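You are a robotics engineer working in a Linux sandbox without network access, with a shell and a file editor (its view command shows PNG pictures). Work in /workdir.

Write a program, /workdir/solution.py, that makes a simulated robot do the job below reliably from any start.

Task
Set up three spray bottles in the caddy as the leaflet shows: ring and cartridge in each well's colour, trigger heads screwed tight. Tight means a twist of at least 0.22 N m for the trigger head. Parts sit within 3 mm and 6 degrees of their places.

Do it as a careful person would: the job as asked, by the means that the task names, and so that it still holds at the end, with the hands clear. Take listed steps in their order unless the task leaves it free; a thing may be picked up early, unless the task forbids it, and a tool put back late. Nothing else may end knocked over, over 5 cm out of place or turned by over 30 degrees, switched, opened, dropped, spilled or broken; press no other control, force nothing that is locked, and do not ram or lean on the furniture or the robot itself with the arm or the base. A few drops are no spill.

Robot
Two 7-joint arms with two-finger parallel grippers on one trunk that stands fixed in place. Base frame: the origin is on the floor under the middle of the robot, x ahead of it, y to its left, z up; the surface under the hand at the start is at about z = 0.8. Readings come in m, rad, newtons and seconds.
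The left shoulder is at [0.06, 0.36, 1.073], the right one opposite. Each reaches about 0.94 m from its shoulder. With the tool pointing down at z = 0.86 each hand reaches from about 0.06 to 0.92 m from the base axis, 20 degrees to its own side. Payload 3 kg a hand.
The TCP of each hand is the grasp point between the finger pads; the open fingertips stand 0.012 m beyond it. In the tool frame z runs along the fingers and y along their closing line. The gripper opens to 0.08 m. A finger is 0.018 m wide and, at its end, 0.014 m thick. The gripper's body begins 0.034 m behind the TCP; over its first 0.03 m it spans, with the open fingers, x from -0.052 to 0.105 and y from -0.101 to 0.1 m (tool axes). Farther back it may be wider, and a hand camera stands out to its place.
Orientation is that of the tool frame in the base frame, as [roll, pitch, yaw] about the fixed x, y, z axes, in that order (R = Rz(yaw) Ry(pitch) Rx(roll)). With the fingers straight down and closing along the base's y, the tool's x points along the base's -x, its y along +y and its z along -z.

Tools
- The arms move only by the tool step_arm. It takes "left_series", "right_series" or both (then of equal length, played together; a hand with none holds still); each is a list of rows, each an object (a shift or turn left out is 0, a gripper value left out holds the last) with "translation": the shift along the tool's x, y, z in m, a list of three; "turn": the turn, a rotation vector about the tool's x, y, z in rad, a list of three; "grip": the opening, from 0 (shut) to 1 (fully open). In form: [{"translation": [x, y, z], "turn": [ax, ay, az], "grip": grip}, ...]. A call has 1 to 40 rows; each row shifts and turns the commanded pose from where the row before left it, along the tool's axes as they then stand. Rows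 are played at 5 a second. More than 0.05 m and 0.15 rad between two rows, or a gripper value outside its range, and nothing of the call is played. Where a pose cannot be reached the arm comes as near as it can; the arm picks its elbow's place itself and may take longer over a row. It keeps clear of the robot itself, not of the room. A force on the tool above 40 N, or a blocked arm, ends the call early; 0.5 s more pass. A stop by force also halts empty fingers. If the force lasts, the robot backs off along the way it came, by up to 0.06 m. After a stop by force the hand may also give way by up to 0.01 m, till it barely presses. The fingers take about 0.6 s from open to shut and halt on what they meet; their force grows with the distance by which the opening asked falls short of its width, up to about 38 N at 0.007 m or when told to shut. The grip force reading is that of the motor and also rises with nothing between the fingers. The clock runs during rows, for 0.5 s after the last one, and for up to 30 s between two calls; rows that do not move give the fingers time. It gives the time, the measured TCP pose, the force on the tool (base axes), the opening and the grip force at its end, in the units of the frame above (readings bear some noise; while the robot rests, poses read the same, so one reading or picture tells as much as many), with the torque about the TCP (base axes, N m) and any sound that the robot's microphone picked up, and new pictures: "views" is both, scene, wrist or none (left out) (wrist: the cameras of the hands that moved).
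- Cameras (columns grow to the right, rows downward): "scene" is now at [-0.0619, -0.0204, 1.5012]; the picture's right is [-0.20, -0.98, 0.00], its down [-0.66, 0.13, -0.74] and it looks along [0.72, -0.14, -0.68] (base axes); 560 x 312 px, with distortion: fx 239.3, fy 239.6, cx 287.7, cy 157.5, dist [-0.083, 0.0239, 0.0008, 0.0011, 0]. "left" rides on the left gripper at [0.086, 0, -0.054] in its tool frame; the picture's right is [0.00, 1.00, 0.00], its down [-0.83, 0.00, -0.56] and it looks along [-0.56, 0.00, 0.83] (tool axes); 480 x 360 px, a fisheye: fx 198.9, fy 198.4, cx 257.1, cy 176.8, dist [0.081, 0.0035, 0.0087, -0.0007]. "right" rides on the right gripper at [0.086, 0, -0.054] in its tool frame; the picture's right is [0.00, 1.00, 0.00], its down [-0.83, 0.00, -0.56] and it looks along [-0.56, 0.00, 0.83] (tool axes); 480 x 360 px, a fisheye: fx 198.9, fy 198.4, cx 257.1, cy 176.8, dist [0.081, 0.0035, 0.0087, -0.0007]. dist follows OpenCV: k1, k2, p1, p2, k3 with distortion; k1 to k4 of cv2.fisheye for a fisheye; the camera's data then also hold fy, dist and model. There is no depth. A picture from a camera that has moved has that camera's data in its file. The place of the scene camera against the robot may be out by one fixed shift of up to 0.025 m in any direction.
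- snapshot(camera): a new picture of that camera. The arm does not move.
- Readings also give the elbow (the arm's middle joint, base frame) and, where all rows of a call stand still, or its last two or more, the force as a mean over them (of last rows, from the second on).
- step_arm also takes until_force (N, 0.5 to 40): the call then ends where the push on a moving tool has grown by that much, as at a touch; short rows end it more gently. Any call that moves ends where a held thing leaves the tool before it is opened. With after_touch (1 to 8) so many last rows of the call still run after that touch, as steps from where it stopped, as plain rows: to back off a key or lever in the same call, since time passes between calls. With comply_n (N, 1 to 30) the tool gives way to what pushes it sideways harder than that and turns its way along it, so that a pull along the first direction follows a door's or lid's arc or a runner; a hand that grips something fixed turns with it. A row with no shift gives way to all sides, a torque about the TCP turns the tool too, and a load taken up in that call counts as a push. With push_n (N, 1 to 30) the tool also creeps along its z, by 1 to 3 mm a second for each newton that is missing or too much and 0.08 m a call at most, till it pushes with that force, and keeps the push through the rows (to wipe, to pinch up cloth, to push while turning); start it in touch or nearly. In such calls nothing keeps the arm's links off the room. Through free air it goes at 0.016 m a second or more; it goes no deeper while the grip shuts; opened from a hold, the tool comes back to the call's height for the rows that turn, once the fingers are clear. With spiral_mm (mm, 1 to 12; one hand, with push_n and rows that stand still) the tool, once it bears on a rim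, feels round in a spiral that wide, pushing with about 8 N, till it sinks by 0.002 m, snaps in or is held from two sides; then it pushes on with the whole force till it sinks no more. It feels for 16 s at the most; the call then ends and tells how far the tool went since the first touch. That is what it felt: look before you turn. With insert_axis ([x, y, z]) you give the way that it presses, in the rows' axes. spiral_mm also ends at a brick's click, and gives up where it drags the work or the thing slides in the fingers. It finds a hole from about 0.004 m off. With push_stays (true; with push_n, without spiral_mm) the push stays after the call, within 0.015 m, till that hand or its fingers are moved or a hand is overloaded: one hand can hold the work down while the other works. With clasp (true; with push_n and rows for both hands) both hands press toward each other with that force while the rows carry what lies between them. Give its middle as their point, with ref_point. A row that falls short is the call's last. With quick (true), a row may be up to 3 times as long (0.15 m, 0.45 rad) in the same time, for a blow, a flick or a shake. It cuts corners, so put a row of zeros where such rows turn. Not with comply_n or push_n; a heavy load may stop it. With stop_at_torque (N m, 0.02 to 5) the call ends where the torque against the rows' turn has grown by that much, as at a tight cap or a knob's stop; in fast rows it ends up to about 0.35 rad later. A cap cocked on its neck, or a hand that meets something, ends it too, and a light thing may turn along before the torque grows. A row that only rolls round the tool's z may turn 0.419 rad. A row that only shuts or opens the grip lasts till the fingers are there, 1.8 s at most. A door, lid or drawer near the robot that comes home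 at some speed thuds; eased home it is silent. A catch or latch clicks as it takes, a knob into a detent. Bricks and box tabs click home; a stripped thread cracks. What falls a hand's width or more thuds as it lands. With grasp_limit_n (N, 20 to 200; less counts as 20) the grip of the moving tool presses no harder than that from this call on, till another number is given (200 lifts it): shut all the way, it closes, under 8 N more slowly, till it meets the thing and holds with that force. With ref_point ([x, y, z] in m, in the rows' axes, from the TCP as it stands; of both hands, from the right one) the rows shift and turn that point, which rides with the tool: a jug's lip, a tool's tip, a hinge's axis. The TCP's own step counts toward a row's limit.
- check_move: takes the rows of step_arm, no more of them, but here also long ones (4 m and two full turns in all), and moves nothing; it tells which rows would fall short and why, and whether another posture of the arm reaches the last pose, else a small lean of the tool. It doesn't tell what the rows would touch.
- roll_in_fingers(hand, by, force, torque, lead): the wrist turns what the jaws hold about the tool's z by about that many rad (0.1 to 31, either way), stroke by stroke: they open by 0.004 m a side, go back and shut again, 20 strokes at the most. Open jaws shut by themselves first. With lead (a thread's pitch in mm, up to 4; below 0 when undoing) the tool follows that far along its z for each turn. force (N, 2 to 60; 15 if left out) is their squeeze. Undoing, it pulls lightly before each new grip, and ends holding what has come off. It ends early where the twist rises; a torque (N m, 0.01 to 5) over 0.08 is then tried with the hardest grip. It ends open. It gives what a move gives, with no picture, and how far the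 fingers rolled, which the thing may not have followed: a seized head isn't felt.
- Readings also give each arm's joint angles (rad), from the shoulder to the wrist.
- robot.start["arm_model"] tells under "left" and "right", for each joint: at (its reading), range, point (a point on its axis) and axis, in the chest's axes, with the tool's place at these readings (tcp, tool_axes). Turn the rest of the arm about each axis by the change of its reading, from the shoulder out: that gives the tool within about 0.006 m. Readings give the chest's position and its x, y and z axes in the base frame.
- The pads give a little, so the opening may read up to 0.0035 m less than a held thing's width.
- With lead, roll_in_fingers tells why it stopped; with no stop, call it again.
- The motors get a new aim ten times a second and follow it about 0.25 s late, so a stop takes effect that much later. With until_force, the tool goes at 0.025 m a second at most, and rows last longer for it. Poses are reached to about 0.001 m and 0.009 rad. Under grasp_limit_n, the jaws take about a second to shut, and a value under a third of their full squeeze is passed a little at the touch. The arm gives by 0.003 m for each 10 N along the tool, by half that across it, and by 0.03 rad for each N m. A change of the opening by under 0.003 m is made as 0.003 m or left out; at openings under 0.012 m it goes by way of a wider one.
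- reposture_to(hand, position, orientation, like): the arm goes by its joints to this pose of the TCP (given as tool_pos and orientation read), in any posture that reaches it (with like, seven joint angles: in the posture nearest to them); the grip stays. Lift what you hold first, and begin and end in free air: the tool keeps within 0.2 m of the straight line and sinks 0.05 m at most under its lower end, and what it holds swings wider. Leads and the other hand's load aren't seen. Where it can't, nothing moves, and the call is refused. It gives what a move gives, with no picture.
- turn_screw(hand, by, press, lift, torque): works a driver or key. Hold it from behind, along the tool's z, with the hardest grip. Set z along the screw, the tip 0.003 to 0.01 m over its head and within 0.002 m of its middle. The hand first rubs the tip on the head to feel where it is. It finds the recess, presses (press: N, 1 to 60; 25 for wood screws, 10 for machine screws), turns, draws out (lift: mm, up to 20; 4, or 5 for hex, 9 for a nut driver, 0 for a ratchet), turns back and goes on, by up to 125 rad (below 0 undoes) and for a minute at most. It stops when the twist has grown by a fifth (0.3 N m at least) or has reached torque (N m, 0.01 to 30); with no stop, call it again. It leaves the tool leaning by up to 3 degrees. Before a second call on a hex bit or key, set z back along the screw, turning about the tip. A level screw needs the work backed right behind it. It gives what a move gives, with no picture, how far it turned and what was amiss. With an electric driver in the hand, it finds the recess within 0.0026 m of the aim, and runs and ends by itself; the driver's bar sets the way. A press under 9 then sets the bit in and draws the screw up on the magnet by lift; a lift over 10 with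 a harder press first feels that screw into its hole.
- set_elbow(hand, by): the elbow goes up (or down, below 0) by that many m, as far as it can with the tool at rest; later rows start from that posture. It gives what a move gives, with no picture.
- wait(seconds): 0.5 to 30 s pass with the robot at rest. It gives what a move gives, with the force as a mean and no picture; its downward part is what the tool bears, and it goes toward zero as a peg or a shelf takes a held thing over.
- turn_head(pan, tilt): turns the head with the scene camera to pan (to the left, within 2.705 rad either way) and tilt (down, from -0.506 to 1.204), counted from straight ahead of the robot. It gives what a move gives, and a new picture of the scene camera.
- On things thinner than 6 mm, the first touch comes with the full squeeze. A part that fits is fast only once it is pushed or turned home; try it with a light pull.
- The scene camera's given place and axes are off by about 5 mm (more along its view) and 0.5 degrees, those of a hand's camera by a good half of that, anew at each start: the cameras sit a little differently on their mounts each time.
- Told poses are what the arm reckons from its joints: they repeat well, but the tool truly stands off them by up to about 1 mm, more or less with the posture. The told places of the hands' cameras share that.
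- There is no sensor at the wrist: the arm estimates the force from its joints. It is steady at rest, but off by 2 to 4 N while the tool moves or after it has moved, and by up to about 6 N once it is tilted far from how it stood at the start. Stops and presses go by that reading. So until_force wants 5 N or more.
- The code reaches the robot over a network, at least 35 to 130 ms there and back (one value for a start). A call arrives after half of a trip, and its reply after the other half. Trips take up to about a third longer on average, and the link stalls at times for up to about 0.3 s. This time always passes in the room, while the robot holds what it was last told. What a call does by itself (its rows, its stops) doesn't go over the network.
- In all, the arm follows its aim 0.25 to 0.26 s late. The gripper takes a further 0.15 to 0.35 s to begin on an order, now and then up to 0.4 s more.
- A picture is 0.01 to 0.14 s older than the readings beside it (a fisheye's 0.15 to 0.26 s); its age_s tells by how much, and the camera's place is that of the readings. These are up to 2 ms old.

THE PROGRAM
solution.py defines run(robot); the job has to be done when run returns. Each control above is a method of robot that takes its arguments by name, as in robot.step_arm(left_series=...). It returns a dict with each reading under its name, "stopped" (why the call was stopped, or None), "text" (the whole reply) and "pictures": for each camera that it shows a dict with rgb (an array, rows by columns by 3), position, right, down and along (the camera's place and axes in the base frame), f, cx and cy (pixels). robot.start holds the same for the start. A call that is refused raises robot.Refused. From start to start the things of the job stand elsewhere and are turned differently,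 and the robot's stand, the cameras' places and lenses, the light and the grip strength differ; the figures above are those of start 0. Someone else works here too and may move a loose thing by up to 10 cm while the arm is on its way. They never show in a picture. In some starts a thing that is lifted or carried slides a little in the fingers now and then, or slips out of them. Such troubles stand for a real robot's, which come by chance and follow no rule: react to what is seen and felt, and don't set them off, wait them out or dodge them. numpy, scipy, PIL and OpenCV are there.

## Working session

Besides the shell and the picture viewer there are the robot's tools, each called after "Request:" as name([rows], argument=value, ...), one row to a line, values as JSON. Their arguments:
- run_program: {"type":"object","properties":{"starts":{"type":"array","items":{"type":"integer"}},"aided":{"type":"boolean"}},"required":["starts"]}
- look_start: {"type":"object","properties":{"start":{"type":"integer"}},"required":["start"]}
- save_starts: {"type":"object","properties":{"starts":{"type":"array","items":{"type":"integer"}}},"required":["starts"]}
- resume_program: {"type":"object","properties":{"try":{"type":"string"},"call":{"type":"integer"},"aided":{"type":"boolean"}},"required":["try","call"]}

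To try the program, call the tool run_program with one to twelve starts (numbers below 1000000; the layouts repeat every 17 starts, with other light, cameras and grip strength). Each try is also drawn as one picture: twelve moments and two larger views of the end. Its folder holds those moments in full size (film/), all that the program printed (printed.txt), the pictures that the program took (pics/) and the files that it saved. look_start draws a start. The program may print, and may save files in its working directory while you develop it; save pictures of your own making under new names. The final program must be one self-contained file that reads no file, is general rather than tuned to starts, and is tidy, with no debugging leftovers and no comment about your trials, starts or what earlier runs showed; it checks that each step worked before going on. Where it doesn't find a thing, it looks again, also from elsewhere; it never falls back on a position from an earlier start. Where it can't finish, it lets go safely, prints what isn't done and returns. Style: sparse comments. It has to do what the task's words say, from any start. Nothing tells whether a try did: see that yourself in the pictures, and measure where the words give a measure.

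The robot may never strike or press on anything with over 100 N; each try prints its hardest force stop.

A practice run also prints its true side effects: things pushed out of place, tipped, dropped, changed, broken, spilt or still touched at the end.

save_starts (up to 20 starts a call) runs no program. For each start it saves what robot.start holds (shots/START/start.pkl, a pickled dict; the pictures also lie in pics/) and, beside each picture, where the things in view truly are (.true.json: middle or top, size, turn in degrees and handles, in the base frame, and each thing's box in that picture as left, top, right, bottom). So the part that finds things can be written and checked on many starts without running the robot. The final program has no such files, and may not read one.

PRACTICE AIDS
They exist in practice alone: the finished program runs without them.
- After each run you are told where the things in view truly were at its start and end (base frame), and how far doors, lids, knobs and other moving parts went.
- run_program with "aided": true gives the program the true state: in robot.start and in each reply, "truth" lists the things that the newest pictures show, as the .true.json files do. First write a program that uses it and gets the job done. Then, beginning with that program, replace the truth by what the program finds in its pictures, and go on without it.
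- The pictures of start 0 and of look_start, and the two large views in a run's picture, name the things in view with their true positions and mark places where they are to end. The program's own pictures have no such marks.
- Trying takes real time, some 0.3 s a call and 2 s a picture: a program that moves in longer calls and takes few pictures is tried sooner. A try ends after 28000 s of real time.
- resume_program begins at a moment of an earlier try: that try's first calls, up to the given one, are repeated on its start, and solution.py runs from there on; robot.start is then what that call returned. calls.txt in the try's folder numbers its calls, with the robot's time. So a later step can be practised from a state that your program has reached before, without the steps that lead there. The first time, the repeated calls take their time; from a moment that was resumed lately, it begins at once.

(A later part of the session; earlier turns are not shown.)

Request:
run_program(starts=[230,231,232,233,234,235,236,237,238,239,240,241])

```text
start 230: the program ran to its end; ended at 912 s after 432 calls; force stops 0; side effects: none; picture: runs/052_start230/film.png
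truly, at the start (base frame, m): square bottle middle [0.721, 0.001, 0.87], turned -139.0 degrees; red code ring middle [0.45, -0.199, 0.815], turned 32.0 degrees; red refill cartridge middle [0.525, -0.379, 0.836], turned -95.0 degrees; square bottle middle [0.771, 0.164, 0.87], turned 64.0 degrees; blue code ring middle [0.478, -0.02, 0.818], turned 51.0 degrees; blue refill cartridge middle [0.75, -0.166, 0.836], turned -53.0 degrees; square bottle middle [0.515, 0.283, 0.87], turned 116.0 degrees; green code ring middle [0.738, -0.393, 0.818], turned -104.0 degrees; green refill cartridge middle [0.514, -0.452, 0.836], turned 63.0 degrees; trigger head middle [0.472, -0.092, 0.837], turned -161.0 degrees; trigger head middle [0.744, -0.27, 0.847], turned 5.0 degrees; trigger head middle [0.672, -0.49, 0.82], turned -82.0 degrees; bottle caddy leaflet middle [0.606, 0.556, 0.933], turned -99.0 degrees; bottle caddy middle [0.585, -0.08, 0.833], turned -90.0 degrees; kitchen cleaner trigger middle [1.017, -0.236, 1.025], turned to -0.0 degrees (shut 0.0, open 20.0); bottle caddy board middle [0.62, -0.08, 0.863], turned -90.0 degrees
truly, at the end (base frame, m): square bottle middle [0.584, -0.18, 0.874], turned -95.0 degrees; red code ring middle [0.586, 0.021, 0.908], turned 17.0 degrees; red refill cartridge middle [0.586, 0.02, 0.911], turned -148.0 degrees; square bottle middle [0.586, 0.02, 0.874], turned -6.0 degrees; blue code ring middle [0.585, -0.079, 0.908], turned -90.0 degrees; blue refill cartridge middle [0.585, -0.08, 0.911], turned -53.0 degrees; square bottle middle [0.585, -0.08, 0.874], turned -5.0 degrees; green code ring middle [0.584, -0.179, 0.908], turned -121.0 degrees; green refill cartridge middle [0.584, -0.179, 0.911], turned 20.0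 degrees; trigger head middle [0.572, -0.08, 0.904], turned -89.0 degrees; trigger head middle [0.571, -0.18, 0.904], turned -87.0 degrees; trigger head middle [0.573, 0.02, 0.904], turned -89.0 degrees
truly, parts that move: kitchen cleaner trigger turns from 0 (shut) to 20 (open) degrees: -0 at the start, -0 to -0 on the way, -0 at the end; blue trigger turns from 0 (shut) to 30 (open) degrees: -0 at the start, -0 to -0 on the way, -0 at the end; top drawer slides from 0 (shut) to 475 (open) mm: 0 at the start, 0 to 0 on the way, 0 at the end; left double base unit door turns from 0 (shut) to 108 (open) degrees: 0 at the start, 0 to 0 on the way, 0 at the end; right double base unit door turns from 0 (shut) to 108 (open) degrees: 0 at the start, 0 to 0 on the way, 0 at the end; blue nozzle turns from 0 (shut) to 90 (open) degrees: 0 at the start, 0 to 0 on the way, 0 at the end
All three bottles are set up.

start 231: the program ran to its end; ended at 904 s after 438 calls; force stops 0; side effects: none; picture: runs/052_start231/film.png
truly, at the start (base frame, m): square bottle middle [0.521, 0.127, 0.87], turned -12.0 degrees; red code ring middle [0.639, -0.444, 0.818], turned -171.0 degrees; red refill cartridge middle [0.519, -0.535, 0.836], turned 51.0 degrees; square bottle middle [0.63, 0.197, 0.87], turned 165.0 degrees; blue code ring middle [0.814, -0.491, 0.818], turned -126.0 degrees; blue refill cartridge middle [0.738, -0.294, 0.836], turned -16.0 degrees; square bottle middle [0.767, -0.104, 0.87], turned -45.0 degrees; green code ring middle [0.684, -0.56, 0.818], turned 104.0 degrees; green refill cartridge middle [0.741, -0.602, 0.812], turned -5.0 degrees; trigger head middle [0.528, -0.066, 0.836], turned 59.0 degrees; trigger head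 middle [0.777, 0.058, 0.833], turned 0.0 degrees; trigger head middle [0.771, -0.396, 0.836], turned 171.0 degrees; bottle caddy middle [0.635, -0.18, 0.833], turned -90.0 degrees; bottle caddy board middle [0.67, -0.18, 0.863], turned -90.0 degrees; bottle caddy leaflet middle [0.658, 0.472, 0.933], turned -96.0 degrees
truly, at the end (base frame, m): square bottle middle [0.636, -0.079, 0.874], turned -5.0 degrees; red code ring middle [0.636, -0.08, 0.908], turned -127.0 degrees; square bottle middle [0.636, -0.179, 0.874], turned -5.0 degrees; blue code ring middle [0.636, -0.18, 0.908], turned -54.0 degrees; square bottle middle [0.635, -0.279, 0.874], turned -5.0 degrees; green code ring middle [0.636, -0.279, 0.908], turned 169.0 degrees; trigger head middle [0.622, -0.279, 0.904], turned -89.0 degrees; trigger head middle [0.623, -0.079, 0.904], turned -92.0 degrees; trigger head middle [0.623, -0.179, 0.904], turned -91.0 degrees
truly, parts that move: blue trigger turns from 0 (shut) to 30 (open) degrees: -0 at the start, -0 to -0 on the way, -0 at the end; top drawer slides from 0 (shut) to 475 (open) mm: 0 at the start, 0 to 0 on the way, 0 at the end; right double base unit door turns from 0 (shut) to 108 (open) degrees: 0 at the start, 0 to 0 on the way, 0 at the end; kitchen cleaner trigger turns from 0 (shut) to 20 (open) degrees: -0 at the start, -0 to -0 on the way, -0 at the end; left double base unit door turns from 0 (shut) to 108 (open) degrees: 0 at the start, 0 to 0 on the way, 0 at the end; blue nozzle turns from 0 (shut) to 90 (open) degrees: 0 at the start, 0 to 0 on the way, 0 at the end
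All three bottles are set up.

start 232: the program ran to its end; ended at 1032 s after 506 calls; force stops 0; side effects: none; picture: runs/052_start232/film.png
truly, at the start (base frame, m): square bottle middle [0.583, -0.19, 0.87], turned -51.0 degrees; red code ring middle [0.889, -0.372, 0.815], turned 143.0 degrees; red refill cartridge middle [0.571, -0.277, 0.836], turned 79.0 degrees; square bottle middle [0.706, 0.136, 0.87], turned -118.0 degrees; blue code ring middle [0.782, -0.597, 0.818], turned -103.0 degrees; blue refill cartridge middle [0.874, -0.555, 0.836], turned 25.0 degrees; square bottle middle [0.71, 0.015, 0.87], turned 143.0 degrees; green code ring middle [0.611, -0.618, 0.818], turned -179.0 degrees; green refill cartridge middle [0.906, -0.286, 0.812], turned -88.0 degrees; trigger head middle [0.814, 0.069, 0.836], turned -115.0 degrees; trigger head middle [0.771, -0.236, 0.836], turned 67.0 degrees; trigger head middle [0.57, -0.368, 0.836], turned 54.0 degrees; bottle caddy middle [0.685, -0.23, 0.833], turned -90.0 degrees; bottle caddy board middle [0.72, -0.23, 0.863], turned -90.0 degrees; bottle caddy leaflet middle [0.67, 0.428, 0.933], turned -82.0 degrees
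truly, at the end (base frame, m): square bottle middle [0.685, -0.33, 0.874], turned -6.0 degrees; red code ring middle [0.687, -0.13, 0.908], turned -100.0 degrees; red refill cartridge middle [0.687, -0.13, 0.911], turned 43.0 degrees; square bottle middle [0.687, -0.13, 0.874], turned 84.0 degrees; blue code ring middle [0.687, -0.23, 0.908], turned -47.0 degrees; blue refill cartridge middle [0.686, -0.23, 0.911], turned 86.0 degrees; square bottle middle [0.686, -0.23, 0.874], turned 174.0 degrees; green code ring middle [0.685, -0.33, 0.908], turned -105.0 degrees; green refill cartridge middle [0.685, -0.33, 0.911], turned 31.0 degrees; trigger head middle [0.672, -0.33, 0.904], turned -89.0 degrees; trigger head middle [0.673, -0.23, 0.904], turned -88.0 degrees; trigger head middle [0.674, -0.13, 0.904], turned -87.0 degrees
truly, parts that move: blue trigger turns from 0 (shut) to 30 (open) degrees: -0 at the start, -0 to -0 on the way, -0 at the end; kitchen cleaner trigger turns from 0 (shut) to 20 (open) degrees: -0 at the start, -0 to -0 on the way, -0 at the end; right double base unit door turns from 0 (shut) to 108 (open) degrees: 0 at the start, 0 to 0 on the way, 0 at the end; left double base unit door turns from 0 (shut) to 108 (open) degrees: 0 at the start, 0 to 0 on the way, 0 at the end; top drawer slides from 0 (shut) to 475 (open) mm: 0 at the start, 0 to 0 on the way, 0 at the end
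All three bottles are set up.

start 233: the program ran to its end; ended at 958 s after 462 calls; force stops 0; side effects: none; picture: runs/052_start233/film.png
truly, at the start (base frame, m): square bottle middle [0.647, 0.131, 0.87], turned -14.0 degrees; red code ring middle [0.662, -0.615, 0.818], turned 102.0 degrees; red refill cartridge middle [0.741, -0.283, 0.836], turned 134.0 degrees; square bottle middle [0.533, 0.143, 0.87], turned -49.0 degrees; blue code ring middle [0.573, -0.511, 0.818], turned 6.0 degrees; blue refill cartridge middle [0.749, -0.455, 0.836], turned -71.0 degrees; square bottle middle [0.736, 0.07, 0.87], turned -112.0 degrees; green code ring middle [0.501, -0.573, 0.818], turned -10.0 degrees; green refill cartridge middle [0.759, -0.593, 0.836], turned 74.0 degrees; trigger head middle [0.771, -0.181, 0.844], turned -42.0 degrees; trigger head middle [0.469, -0.129, 0.832], turned 60.0 degrees; trigger head middle [0.48, -0.371, 0.836], turned 72.0 degrees; bottle caddy leaflet middle [0.643, 0.425, 0.933], turned -90.0 degrees; bottle caddy middle [0.585, -0.23, 0.833], turned -90.0 degrees; bottle caddy board middle [0.62, -0.23, 0.863], turned -90.0 degrees; spray head middle [0.971, -0.028, 0.945], turned -97.0 degrees
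truly, at the end (base frame, m): square bottle middle [0.585, -0.229, 0.874], turned -5.0 degrees; red code ring middle [0.585, -0.129, 0.908], turned 169.0 degrees; red refill cartridge middle [0.586, -0.128, 0.911], turned 70.0 degrees; square bottle middle [0.586, -0.129, 0.874], turned -95.0 degrees; blue code ring middle [0.585, -0.229, 0.908], turned 62.0 degrees; blue refill cartridge middle [0.585, -0.229, 0.911], turned -122.0 degrees; square bottle middle [0.585, -0.329, 0.874], turned -95.0 degrees; green code ring middle [0.584, -0.329, 0.908], turned 59.0 degrees; green refill cartridge middle [0.584, -0.329, 0.911], turned 48.0 degrees; trigger head middle [0.572, -0.129, 0.904], turned -89.0 degrees; trigger head middle [0.571, -0.329, 0.904], turned -90.0 degrees; trigger head middle [0.572, -0.229, 0.904], turned -89.0 degrees
truly, parts that move: kitchen cleaner trigger turns from 0 (shut) to 20 (open) degrees: -0 at the start, -0 to -0 on the way, -0 at the end; blue nozzle turns from 0 (shut) to 90 (open) degrees: 0 at the start, 0 to 0 on the way, 0 at the end; blue trigger turns from 0 (shut) to 30 (open) degrees: -0 at the start, -0 to -0 on the way, -0 at the end; top drawer slides from 0 (shut) to 475 (open) mm: 0 at the start, 0 to 0 on the way, 0 at the end; right double base unit door turns from 0 (shut) to 108 (open) degrees: 0 at the start, 0 to 0 on the way, 0 at the end; left double base unit door turns from 0 (shut) to 108 (open) degrees: 0 at the start, 0 to 0 on the way, 0 at the end
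All three bottles are set up.

start 234: the program ran to its end; ended at 976 s after 478 calls; force stops 0; side effects: none; picture: runs/052_start234/film.png
truly, at the start (base frame, m): square bottle middle [0.433, 0.137, 0.87], turned 89.0 degrees; red code ring middle [0.458, -0.303, 0.818], turned 156.0 degrees; red refill cartridge middle [0.557, -0.423, 0.836], turned 120.0 degrees; square bottle middle [0.413, -0.006, 0.87], turned 23.0 degrees; blue code ring middle [0.479, -0.559, 0.818], turned 20.0 degrees; blue refill cartridge middle [0.574, -0.561, 0.836], turned -65.0 degrees; square bottle middle [0.532, 0.054, 0.87], turned -26.0 degrees; green code ring middle [0.431, -0.458, 0.818], turned -44.0 degrees; green refill cartridge middle [0.703, -0.55, 0.836], turned -7.0 degrees; trigger head middle [0.668, -0.11, 0.836], turned 140.0 degrees; trigger head middle [0.654, 0.026, 0.836], turned 51.0 degrees; trigger head middle [0.648, -0.294, 0.836], turned -175.0 degrees; bottle caddy middle [0.535, -0.18, 0.833], turned -90.0 degrees; bottle caddy board middle [0.57, -0.18, 0.863], turned -90.0 degrees; bottle caddy leaflet middle [0.526, 0.471, 0.933], turned -83.0 degrees; sponge middle [0.84, -0.26, 0.816]
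truly, at the end (base frame, m): square bottle middle [0.535, -0.08, 0.874], turned 85.0 degrees; red code ring middle [0.535, -0.08, 0.908], turned -58.0 degrees; red refill cartridge middle [0.534, -0.08, 0.911], turned 76.0 degrees; square bottle middle [0.534, -0.18, 0.874], turned -5.0 degrees; blue code ring middle [0.534, -0.18, 0.908], turned 166.0 degrees; blue refill cartridge middle [0.534, -0.18, 0.911], turned -90.0 degrees; square bottle middle [0.534, -0.28, 0.874], turned -5.0 degrees; green code ring middle [0.534, -0.281, 0.908], turned 5.0 degrees; green refill cartridge middle [0.534, -0.28, 0.911], turned -38.0 degrees; trigger head middle [0.521, -0.18, 0.904], turned -91.0 degrees; trigger head middle [0.521, -0.281, 0.904], turned -88.0 degrees; trigger head middle [0.522, -0.081, 0.904], turned -88.0 degrees; bottle caddy leaflet middle [0.526, 0.471, 0.933], turned -83.0 degrees
truly, parts that move: kitchen cleaner trigger turns from 0 (shut) to 20 (open) degrees: -0 at the start, -0 to -0 on the way, -0 at the end; blue trigger turns from 0 (shut) to 30 (open) degrees: -0 at the start, -0 to -0 on the way, -0 at the end; left double base unit door turns from 0 (shut) to 108 (open) degrees: 0 at the start, 0 to 0 on the way, 0 at the end; top drawer slides from 0 (shut) to 475 (open) mm: 0 at the start, 0 to 0 on the way, 0 at the end; right double base unit door turns from 0 (shut) to 108 (open) degrees: 0 at the start, 0 to 0 on the way, 0 at the end; blue nozzle turns from 0 (shut) to 90 (open) degrees: 0 at the start, 0 to 0 on the way, 0 at the end
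Trying again: the fingers missed the blue ring.
All three bottles are set up.

start 235: the program ran to its end; ended at 894 s after 436 calls; force stops 0; side effects: none; picture: runs/052_start235/film.png
truly, at the start (base frame, m): square bottle middle [0.416, -0.118, 0.87], turned 83.0 degrees; red code ring middle [0.526, -0.458, 0.818], turned 45.0 degrees; red refill cartridge middle [0.419, -0.332, 0.836], turned 67.0 degrees; square bottle middle [0.452, 0.271, 0.825], turned -179.0 degrees; blue code ring middle [0.626, -0.541, 0.818], turned 53.0 degrees; blue refill cartridge middle [0.69, -0.468, 0.836], turned -82.0 degrees; square bottle middle [0.478, 0.089, 0.87], turned -39.0 degrees; green code ring middle [0.436, -0.225, 0.818], turned 171.0 degrees; green refill cartridge middle [0.641, -0.234, 0.836], turned 0.0 degrees; trigger head middle [0.724, -0.276, 0.824], turned -13.0 degrees; trigger head middle [0.611, 0.08, 0.836], turned 161.0 degrees; trigger head middle [0.609, -0.113, 0.836], turned 84.0 degrees; bottle caddy middle [0.535, -0.18, 0.833], turned -90.0 degrees; bottle caddy board middle [0.57, -0.18, 0.863], turned -90.0 degrees; bottle caddy leaflet middle [0.572, 0.481, 0.933], turned -88.0 degrees; blue nozzle middle [0.928, 0.073, 1.068], turned to 0.0 degrees (shut 0.0, open 90.0)
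truly, at the end (base frame, m): square bottle middle [0.535, -0.279, 0.874], turned 85.0 degrees; red code ring middle [0.536, -0.079, 0.908], turned 97.0 degrees; red refill cartridge middle [0.536, -0.079, 0.911], turned 98.0 degrees; square bottle middle [0.536, -0.079, 0.874], turned -6.0 degrees; blue code ring middle [0.536, -0.179, 0.908], turned 117.0 degrees; blue refill cartridge middle [0.536, -0.18, 0.911], turned -116.0 degrees; square bottle middle [0.535, -0.179, 0.874], turned -95.0 degrees; green code ring middle [0.535, -0.279, 0.908], turned -114.0 degrees; green refill cartridge middle [0.535, -0.279, 0.911], turned -146.0 degrees; trigger head middle [0.522, -0.279, 0.904], turned -91.0 degrees; trigger head middle [0.522, -0.179, 0.904], turned -93.0 degrees; trigger head middle [0.523, -0.078, 0.904], turned -94.0 degrees
truly, parts that move: blue nozzle turns from 0 (shut) to 90 (open) degrees: 0 at the start, 0 to 0 on the way, 0 at the end; blue trigger turns from 0 (shut) to 30 (open) degrees: -0 at the start, -0 to -0 on the way, -0 at the end; left double base unit door turns from 0 (shut) to 108 (open) degrees: 0 at the start, 0 to 0 on the way, 0 at the end; top drawer slides from 0 (shut) to 475 (open) mm: 0 at the start, 0 to 0 on the way, 0 at the end; second drawer slides from 0 (shut) to 475 (open) mm: 0 at the start, 0 to 0 on the way, 0 at the end; third drawer slides from 0 (shut) to 475 (open) mm: 0 at the start, 0 to 0 on the way, 0 at the end; right double base unit door turns from 0 (shut) to 108 (open) degrees: 0 at the start, 0 to 0 on the way, 0 at the end; kitchen cleaner trigger turns from 0 (shut) to 20 (open) degrees: -0 at the start, -0 to -0 on the way, -0 at the end
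All three bottles are set up.

start 236: the program ran to its end; ended at 913 s after 438 calls; force stops 0; side effects: none; picture: runs/052_start236/film.png
truly, at the start (base frame, m): square bottle middle [0.53, -0.153, 0.87], turned -37.0 degrees; red code ring middle [0.736, -0.572, 0.818], turned -179.0 degrees; red refill cartridge middle [0.559, -0.299, 0.836], turned 137.0 degrees; square bottle middle [0.706, 0.098, 0.87], turned 44.0 degrees; blue code ring middle [0.81, -0.533, 0.818], turned 117.0 degrees; blue refill cartridge middle [0.717, -0.324, 0.836], turned 172.0 degrees; square bottle middle [0.545, 0.091, 0.87], turned -142.0 degrees; green code ring middle [0.698, -0.479, 0.818], turned -90.0 degrees; green refill cartridge middle [0.657, -0.536, 0.836], turned -113.0 degrees; trigger head middle [0.736, -0.385, 0.836], turned -110.0 degrees; trigger head middle [0.817, -0.253, 0.833], turned 34.0 degrees; trigger head middle [0.819, -0.353, 0.836], turned -97.0 degrees; bottle caddy leaflet middle [0.652, 0.416, 0.933], turned -87.0 degrees; bottle caddy middle [0.635, -0.23, 0.833], turned -90.0 degrees; bottle caddy board middle [0.67, -0.23, 0.863], turned -90.0 degrees
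truly, at the end (base frame, m): square bottle middle [0.635, -0.33, 0.874], turned -5.0 degrees; red code ring middle [0.635, -0.13, 0.908], turned -125.0 degrees; red refill cartridge middle [0.635, -0.129, 0.911], turned 115.0 degrees; square bottle middle [0.636, -0.13, 0.874], turned 84.0 degrees; blue code ring middle [0.635, -0.229, 0.908], turned -159.0 degrees; blue refill cartridge middle [0.636, -0.23, 0.911], turned -23.0 degrees; square bottle middle [0.635, -0.23, 0.874], turned 175.0 degrees; green code ring middle [0.635, -0.329, 0.908], turned -79.0 degrees; green refill cartridge middle [0.635, -0.329, 0.911], turned -150.0 degrees; trigger head middle [0.622, -0.23, 0.904], turned -89.0 degrees; trigger head middle [0.649, -0.13, 0.904], turned 91.0 degrees; trigger head middle [0.622, -0.33, 0.904], turned -90.0 degrees
truly, parts that move: blue trigger turns from 0 (shut) to 30 (open) degrees: -0 at the start, -0 to -0 on the way, -0 at the end; left double base unit door turns from 0 (shut) to 108 (open) degrees: 0 at the start, 0 to 0 on the way, 0 at the end; top drawer slides from 0 (shut) to 475 (open) mm: 0 at the start, 0 to 0 on the way, 0 at the end; kitchen cleaner trigger turns from 0 (shut) to 20 (open) degrees: -0 at the start, -0 to -0 on the way, -0 at the end; blue nozzle turns from 0 (shut) to 90 (open) degrees: 0 at the start, 0 to 0 on the way, 0 at the end
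All three bottles are set up.

start 237: the program ran to its end; ended at 938 s after 437 calls; force stops 0; side effects: none; picture: runs/052_start237/film.png
truly, at the start (base frame, m): square bottle middle [0.495, 0.008, 0.87], turned 96.0 degrees; red code ring middle [0.451, -0.38, 0.815], turned -73.0 degrees; red refill cartridge middle [0.66, -0.091, 0.836], turned -175.0 degrees; square bottle middle [0.714, 0.146, 0.87], turned 108.0 degrees; blue code ring middle [0.753, -0.506, 0.818], turned 120.0 degrees; blue refill cartridge middle [0.465, -0.273, 0.836], turned 122.0 degrees; square bottle middle [0.491, 0.176, 0.87], turned 7.0 degrees; green code ring middle [0.734, -0.413, 0.818], turned 163.0 degrees; green refill cartridge middle [0.482, -0.216, 0.836], turned -149.0 degrees; trigger head middle [0.683, -0.216, 0.836], turned -110.0 degrees; trigger head middle [0.591, 0.125, 0.836], turned -28.0 degrees; trigger head middle [0.62, -0.371, 0.836], turned 166.0 degrees; bottle caddy middle [0.585, -0.13, 0.833], turned -90.0 degrees; bottle caddy board middle [0.62, -0.13, 0.863], turned -90.0 degrees
truly, at the end (base frame, m): square bottle middle [0.585, -0.23, 0.874], turned 85.0 degrees; red code ring middle [0.586, -0.029, 0.908], turned -37.0 degrees; red refill cartridge middle [0.586, -0.029, 0.911], turned 90.0 degrees; square bottle middle [0.586, -0.03, 0.874], turned 85.0 degrees; blue code ring middle [0.585, -0.129, 0.908], turned -180.0 degrees; blue refill cartridge middle [0.585, -0.13, 0.911], turned 63.0 degrees; square bottle middle [0.586, -0.13, 0.874], turned -5.0 degrees; green code ring middle [0.585, -0.23, 0.908], turned 170.0 degrees; green refill cartridge middle [0.585, -0.23, 0.911], turned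 167.0 degrees; trigger head middle [0.573, -0.029, 0.904], turned -92.0 degrees; trigger head middle [0.572, -0.23, 0.904], turned -90.0 degrees; trigger head middle [0.572, -0.13, 0.904], turned -89.0 degrees
truly, parts that move: blue trigger turns from 0 (shut) to 30 (open) degrees: -0 at the start, -0 to -0 on the way, -0 at the end; left double base unit door turns from 0 (shut) to 108 (open) degrees: 0 at the start, 0 to 0 on the way, 0 at the end; top drawer slides from 0 (shut) to 475 (open) mm: 0 at the start, 0 to 0 on the way, 0 at the end; right double base unit door turns from 0 (shut) to 108 (open) degrees: 0 at the start, 0 to 0 on the way, 0 at the end; kitchen cleaner trigger turns from 0 (shut) to 20 (open) degrees: -0 at the start, -0 to -0 on the way, -0 at the end; blue nozzle turns from 0 (shut) to 90 (open) degrees: 0 at the start, 0 to 0 on the way, 0 at the end
All three bottles are set up.

start 238: the program ran to its end; ended at 990 s after 496 calls; force stops 0; side effects: none; picture: runs/052_start238/film.png
truly, at the start (base frame, m): square bottle middle [0.708, 0.218, 0.87], turned 151.0 degrees; red code ring middle [0.638, -0.525, 0.816], turned -102.0 degrees; red refill cartridge middle [0.762, -0.319, 0.836], turned 104.0 degrees; square bottle middle [0.782, 0.032, 0.87], turned -8.0 degrees; blue code ring middle [0.846, -0.381, 0.818], turned -4.0 degrees; blue refill cartridge middle [0.782, -0.368, 0.836], turned 179.0 degrees; square bottle middle [0.828, 0.172, 0.87], turned -155.0 degrees; green code ring middle [0.748, -0.507, 0.818], turned 48.0 degrees; green refill cartridge middle [0.564, -0.09, 0.836], turned 172.0 degrees; trigger head middle [0.872, 0.093, 0.836], turned -99.0 degrees; trigger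 head middle [0.583, -0.27, 0.836], turned 68.0 degrees; trigger head middle [0.819, -0.185, 0.836], turned 145.0 degrees; bottle caddy middle [0.685, -0.13, 0.833], turned -90.0 degrees; bottle caddy board middle [0.72, -0.13, 0.863], turned -90.0 degrees; bottle caddy leaflet middle [0.709, 0.513, 0.933], turned -77.0 degrees
truly, at the end (base frame, m): square bottle middle [0.686, -0.129, 0.874], turned -5.0 degrees; red code ring middle [0.686, -0.03, 0.908], turned 60.0 degrees; square bottle middle [0.685, -0.229, 0.874], turned -95.0 degrees; blue code ring middle [0.687, -0.129, 0.908], turned 62.0 degrees; square bottle middle [0.686, -0.029, 0.874], turned 174.0 degrees; green code ring middle [0.685, -0.229, 0.908], turned 101.0 degrees; trigger head middle [0.673, -0.029, 0.904], turned -93.0 degrees; trigger head middle [0.672, -0.23, 0.904], turned -87.0 degrees; trigger head middle [0.673, -0.129, 0.904], turned -90.0 degrees
truly, parts that move: blue trigger turns from 0 (shut) to 30 (open) degrees: -0 at the start, -0 to -0 on the way, -0 at the end; right double base unit door turns from 0 (shut) to 108 (open) degrees: 0 at the start, 0 to 0 on the way, 0 at the end; top drawer slides from 0 (shut) to 475 (open) mm: 0 at the start, 0 to 0 on the way, 0 at the end; left double base unit door turns from 0 (shut) to 108 (open) degrees: 0 at the start, 0 to 0 on the way, 0 at the end; kitchen cleaner trigger turns from 0 (shut) to 20 (open) degrees: -0 at the start, -0 to -0 on the way, -0 at the end
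All three bottles are set up.

start 239: the program ran to its end; ended at 967 s after 456 calls; force stops 0; side effects: none; picture: runs/052_start239/film.png
truly, at the start (base frame, m): square bottle middle [0.661, 0.183, 0.865], turned 97.0 degrees; red code ring middle [0.778, -0.568, 0.818], turned -105.0 degrees; red refill cartridge middle [0.814, -0.384, 0.836], turned -102.0 degrees; square bottle middle [0.561, 0.135, 0.87], turned -84.0 degrees; blue code ring middle [0.505, -0.597, 0.817], turned 84.0 degrees; blue refill cartridge middle [0.565, -0.595, 0.836], turned 144.0 degrees; square bottle middle [0.535, -0.111, 0.87], turned 155.0 degrees; green code ring middle [0.751, -0.437, 0.818], turned -136.0 degrees; green refill cartridge middle [0.539, -0.44, 0.836], turned 57.0 degrees; trigger head middle [0.708, 0.032, 0.836], turned 84.0 degrees; trigger head middle [0.762, -0.263, 0.836], turned -127.0 degrees; trigger head middle [0.518, -0.339, 0.836], turned 39.0 degrees; bottle caddy middle [0.635, -0.23, 0.833], turned -90.0 degrees; bottle caddy board middle [0.67, -0.23, 0.863], turned -90.0 degrees; bottle caddy leaflet middle [0.698, 0.424, 0.933], turned -90.0 degrees
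truly, at the end (base frame, m): square bottle middle [0.635, -0.13, 0.874], turned -96.0 degrees; red code ring middle [0.636, -0.13, 0.908], turned -54.0 degrees; red refill cartridge middle [0.635, -0.13, 0.911], turned 39.0 degrees; square bottle middle [0.635, -0.23, 0.874], turned -95.0 degrees; blue code ring middle [0.635, -0.23, 0.908], turned 94.0 degrees; blue refill cartridge middle [0.635, -0.23, 0.911], turned 121.0 degrees; square bottle middle [0.634, -0.33, 0.874], turned 175.0 degrees; green code ring middle [0.634, -0.33, 0.908], turned -78.0 degrees; green refill cartridge middle [0.634, -0.33, 0.911], turned 17.0 degrees; trigger head middle [0.622, -0.13, 0.904], turned -89.0 degrees; trigger head middle [0.622, -0.23, 0.904], turned -89.0 degrees; trigger head middle [0.621, -0.33, 0.904], turned -89.0 degrees
truly, parts that move: blue trigger turns from 0 (shut) to 30 (open) degrees: -0 at the start, -0 to -0 on the way, -0 at the end; left double base unit door turns from 0 (shut) to 108 (open) degrees: 0 at the start, 0 to 0 on the way, 0 at the end; top drawer slides from 0 (shut) to 475 (open) mm: 0 at the start, 0 to 0 on the way, 0 at the end; second drawer slides from 0 (shut) to 475 (open) mm: 0 at the start, 0 to 0 on the way, 0 at the end; right double base unit door turns from 0 (shut) to 108 (open) degrees: 0 at the start, 0 to 0 on the way, 0 at the end; kitchen cleaner trigger turns from 0 (shut) to 20 (open) degrees: -0 at the start, -0 to -0 on the way, -0 at the end; blue nozzle turns from 0 (shut) to 90 (open) degrees: 0 at the start, 0 to 0 on the way, 0 at the end
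All three bottles are set up.

start 240: the program ran to its end; ended at 887 s after 436 calls; force stops 0; side effects: none; picture: runs/052_start240/film.png
truly, at the start (base frame, m): square bottle middle [0.669, 0.19, 0.87], turned -27.0 degrees; red code ring middle [0.52, -0.18, 0.818], turned 78.0 degrees; red refill cartridge middle [0.705, -0.249, 0.836], turned -66.0 degrees; square bottle middle [0.811, 0.033, 0.87], turned 125.0 degrees; blue code ring middle [0.522, -0.264, 0.818], turned 105.0 degrees; blue refill cartridge middle [0.686, -0.54, 0.836], turned -169.0 degrees; square bottle middle [0.665, 0.047, 0.87], turned 83.0 degrees; green code ring middle [0.829, -0.459, 0.818], turned -126.0 degrees; green refill cartridge middle [0.513, -0.482, 0.836], turned -81.0 degrees; trigger head middle [0.786, -0.345, 0.836], turned -149.0 degrees; trigger head middle [0.823, -0.215, 0.836], turned -118.0 degrees; trigger head middle [0.602, -0.574, 0.836], turned 42.0 degrees; bottle caddy middle [0.635, -0.18, 0.833], turned -90.0 degrees; bottle caddy board middle [0.67, -0.18, 0.863], turned -90.0 degrees; bottle caddy leaflet middle [0.631, 0.463, 0.933], turned -81.0 degrees
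truly, at the end (base frame, m): square bottle middle [0.636, -0.081, 0.874], turned 174.0 degrees; red code ring middle [0.636, -0.08, 0.908], turned 136.0 degrees; red refill cartridge middle [0.635, -0.081, 0.911], turned -165.0 degrees; square bottle middle [0.635, -0.181, 0.874], turned -6.0 degrees; blue code ring middle [0.635, -0.18, 0.908], turned 161.0 degrees; blue refill cartridge middle [0.635, -0.18, 0.911], turned 156.0 degrees; square bottle middle [0.634, -0.281, 0.874], turned 84.0 degrees; green code ring middle [0.634, -0.28, 0.908], turned -42.0 degrees; green refill cartridge middle [0.634, -0.281, 0.911], turned -117.0 degrees; trigger head middle [0.623, -0.081, 0.904], turned -88.0 degrees; trigger head middle [0.622, -0.181, 0.904], turned -87.0 degrees; trigger head middle [0.621, -0.281, 0.904], turned -89.0 degrees
truly, parts that move: blue nozzle turns from 0 (shut) to 90 (open) degrees: 0 at the start, 0 to 0 on the way, 0 at the end; blue trigger turns from 0 (shut) to 30 (open) degrees: -0 at the start, -0 to -0 on the way, -0 at the end; kitchen cleaner trigger turns from 0 (shut) to 20 (open) degrees: -0 at the start, -0 to -0 on the way, -0 at the end; top drawer slides from 0 (shut) to 475 (open) mm: 0 at the start, 0 to 0 on the way, 0 at the end; left double base unit door turns from 0 (shut) to 108 (open) degrees: 0 at the start, 0 to 0 on the way, 0 at the end; right double base unit door turns from 0 (shut) to 108 (open) degrees: 0 at the start, 0 to 0 on the way, 0 at the end
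All three bottles are set up.

start 241: the program ran to its end; ended at 1001 s after 485 calls; force stops 0; side effects: none; picture: runs/052_start241/film.png
truly, at the start (base frame, m): square bottle middle [0.807, -0.143, 0.87], turned -33.0 degrees; red code ring middle [0.611, -0.628, 0.815], turned -6.0 degrees; red refill cartridge middle [0.785, -0.616, 0.836], turned -45.0 degrees; square bottle middle [0.738, 0.126, 0.87], turned -149.0 degrees; blue code ring middle [0.84, -0.245, 0.815], turned 36.0 degrees; blue refill cartridge middle [0.632, -0.548, 0.836], turned 152.0 degrees; square bottle middle [0.658, 0.064, 0.87], turned -162.0 degrees; green code ring middle [0.581, -0.489, 0.818], turned 19.0 degrees; green refill cartridge middle [0.735, -0.359, 0.836], turned -180.0 degrees; trigger head middle [0.509, -0.123, 0.836], turned 72.0 degrees; trigger head middle [0.772, 0.006, 0.836], turned 50.0 degrees; trigger head middle [0.815, -0.422, 0.836], turned 9.0 degrees; bottle caddy leaflet middle [0.652, 0.441, 0.933], turned -92.0 degrees; bottle caddy middle [0.635, -0.23, 0.833], turned -90.0 degrees; bottle caddy board middle [0.67, -0.23, 0.863], turned -90.0 degrees; top drawer middle [0.74, 0.37, 0.686], slid to 0.0 (shut 0.0, open 0.475)
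truly, at the end (base frame, m): square bottle middle [0.637, -0.129, 0.874], turned -95.0 degrees; red code ring middle [0.636, -0.13, 0.908], turned 155.0 degrees; red refill cartridge middle [0.636, -0.13, 0.911], turned -69.0 degrees; square bottle middle [0.636, -0.23, 0.874], turned 89.0 degrees; blue code ring middle [0.636, -0.23, 0.908], turned -163.0 degrees; blue refill cartridge middle [0.636, -0.23, 0.911], turned 128.0 degrees; square bottle middle [0.637, -0.33, 0.874], turned -89.0 degrees; green code ring middle [0.637, -0.33, 0.908], turned 115.0 degrees; green refill cartridge middle [0.637, -0.33, 0.911], turned 73.0 degrees; trigger head middle [0.623, -0.231, 0.904], turned -85.0 degrees; trigger head middle [0.624, -0.331, 0.904], turned -82.0 degrees; trigger head middle [0.623, -0.13, 0.904], turned -89.0 degrees
truly, parts that move: top drawer slides from 0 (shut) to 475 (open) mm: 0 at the start, 0 to 0 on the way, 0 at the end; blue trigger turns from 0 (shut) to 30 (open) degrees: -0 at the start, -0 to -0 on the way, -0 at the end; right double base unit door turns from 0 (shut) to 108 (open) degrees: 0 at the start, 0 to 0 on the way, 0 at the end; kitchen cleaner trigger turns from 0 (shut) to 20 (open) degrees: -0 at the start, -0 to -0 on the way, -0 at the end; left double base unit door turns from 0 (shut) to 108 (open) degrees: 0 at the start, 0 to 0 on the way, 0 at the end; blue nozzle turns from 0 (shut) to 90 (open) degrees: 0 at the start, 0 to 0 on the way, 0 at the end
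All three bottles are set up.
```

```bash
cd /workdir && ls runs | tail -20 && ls runs/052_start236 && cat runs/052_start236/printed.txt && wc -l runs/052_start236/calls.txt && cmp solution.py final_052.py && wc src/*.py
```

```text
049_start224
049_start225
049_start226
049_start227
049_start228
049_start229
050_start220
051_start220
052_start230
052_start231
052_start232
052_start233
052_start234
052_start235
052_start236
052_start237
052_start238
052_start239
052_start240
052_start241
calls.txt
film
film.png
pics
printed.txt
solution.py
All three bottles are set up.
438 runs/052_start236/calls.txt
   288   1420  11636 src/a_geom.py
   206   1343  10378 src/b_vision.py
   279   1823  14432 src/c_search.py
   181   1386  10579 src/d_arm.py
   440   3273  22965 src/e_plan.py
    97    429   4077 src/f_rig.py
   109    717   5359 src/g_scene.py
   239   1397  12136 src/h_eyes.py
   478   2941  24604 src/i_job.py
  2317  14729 116166 total
```

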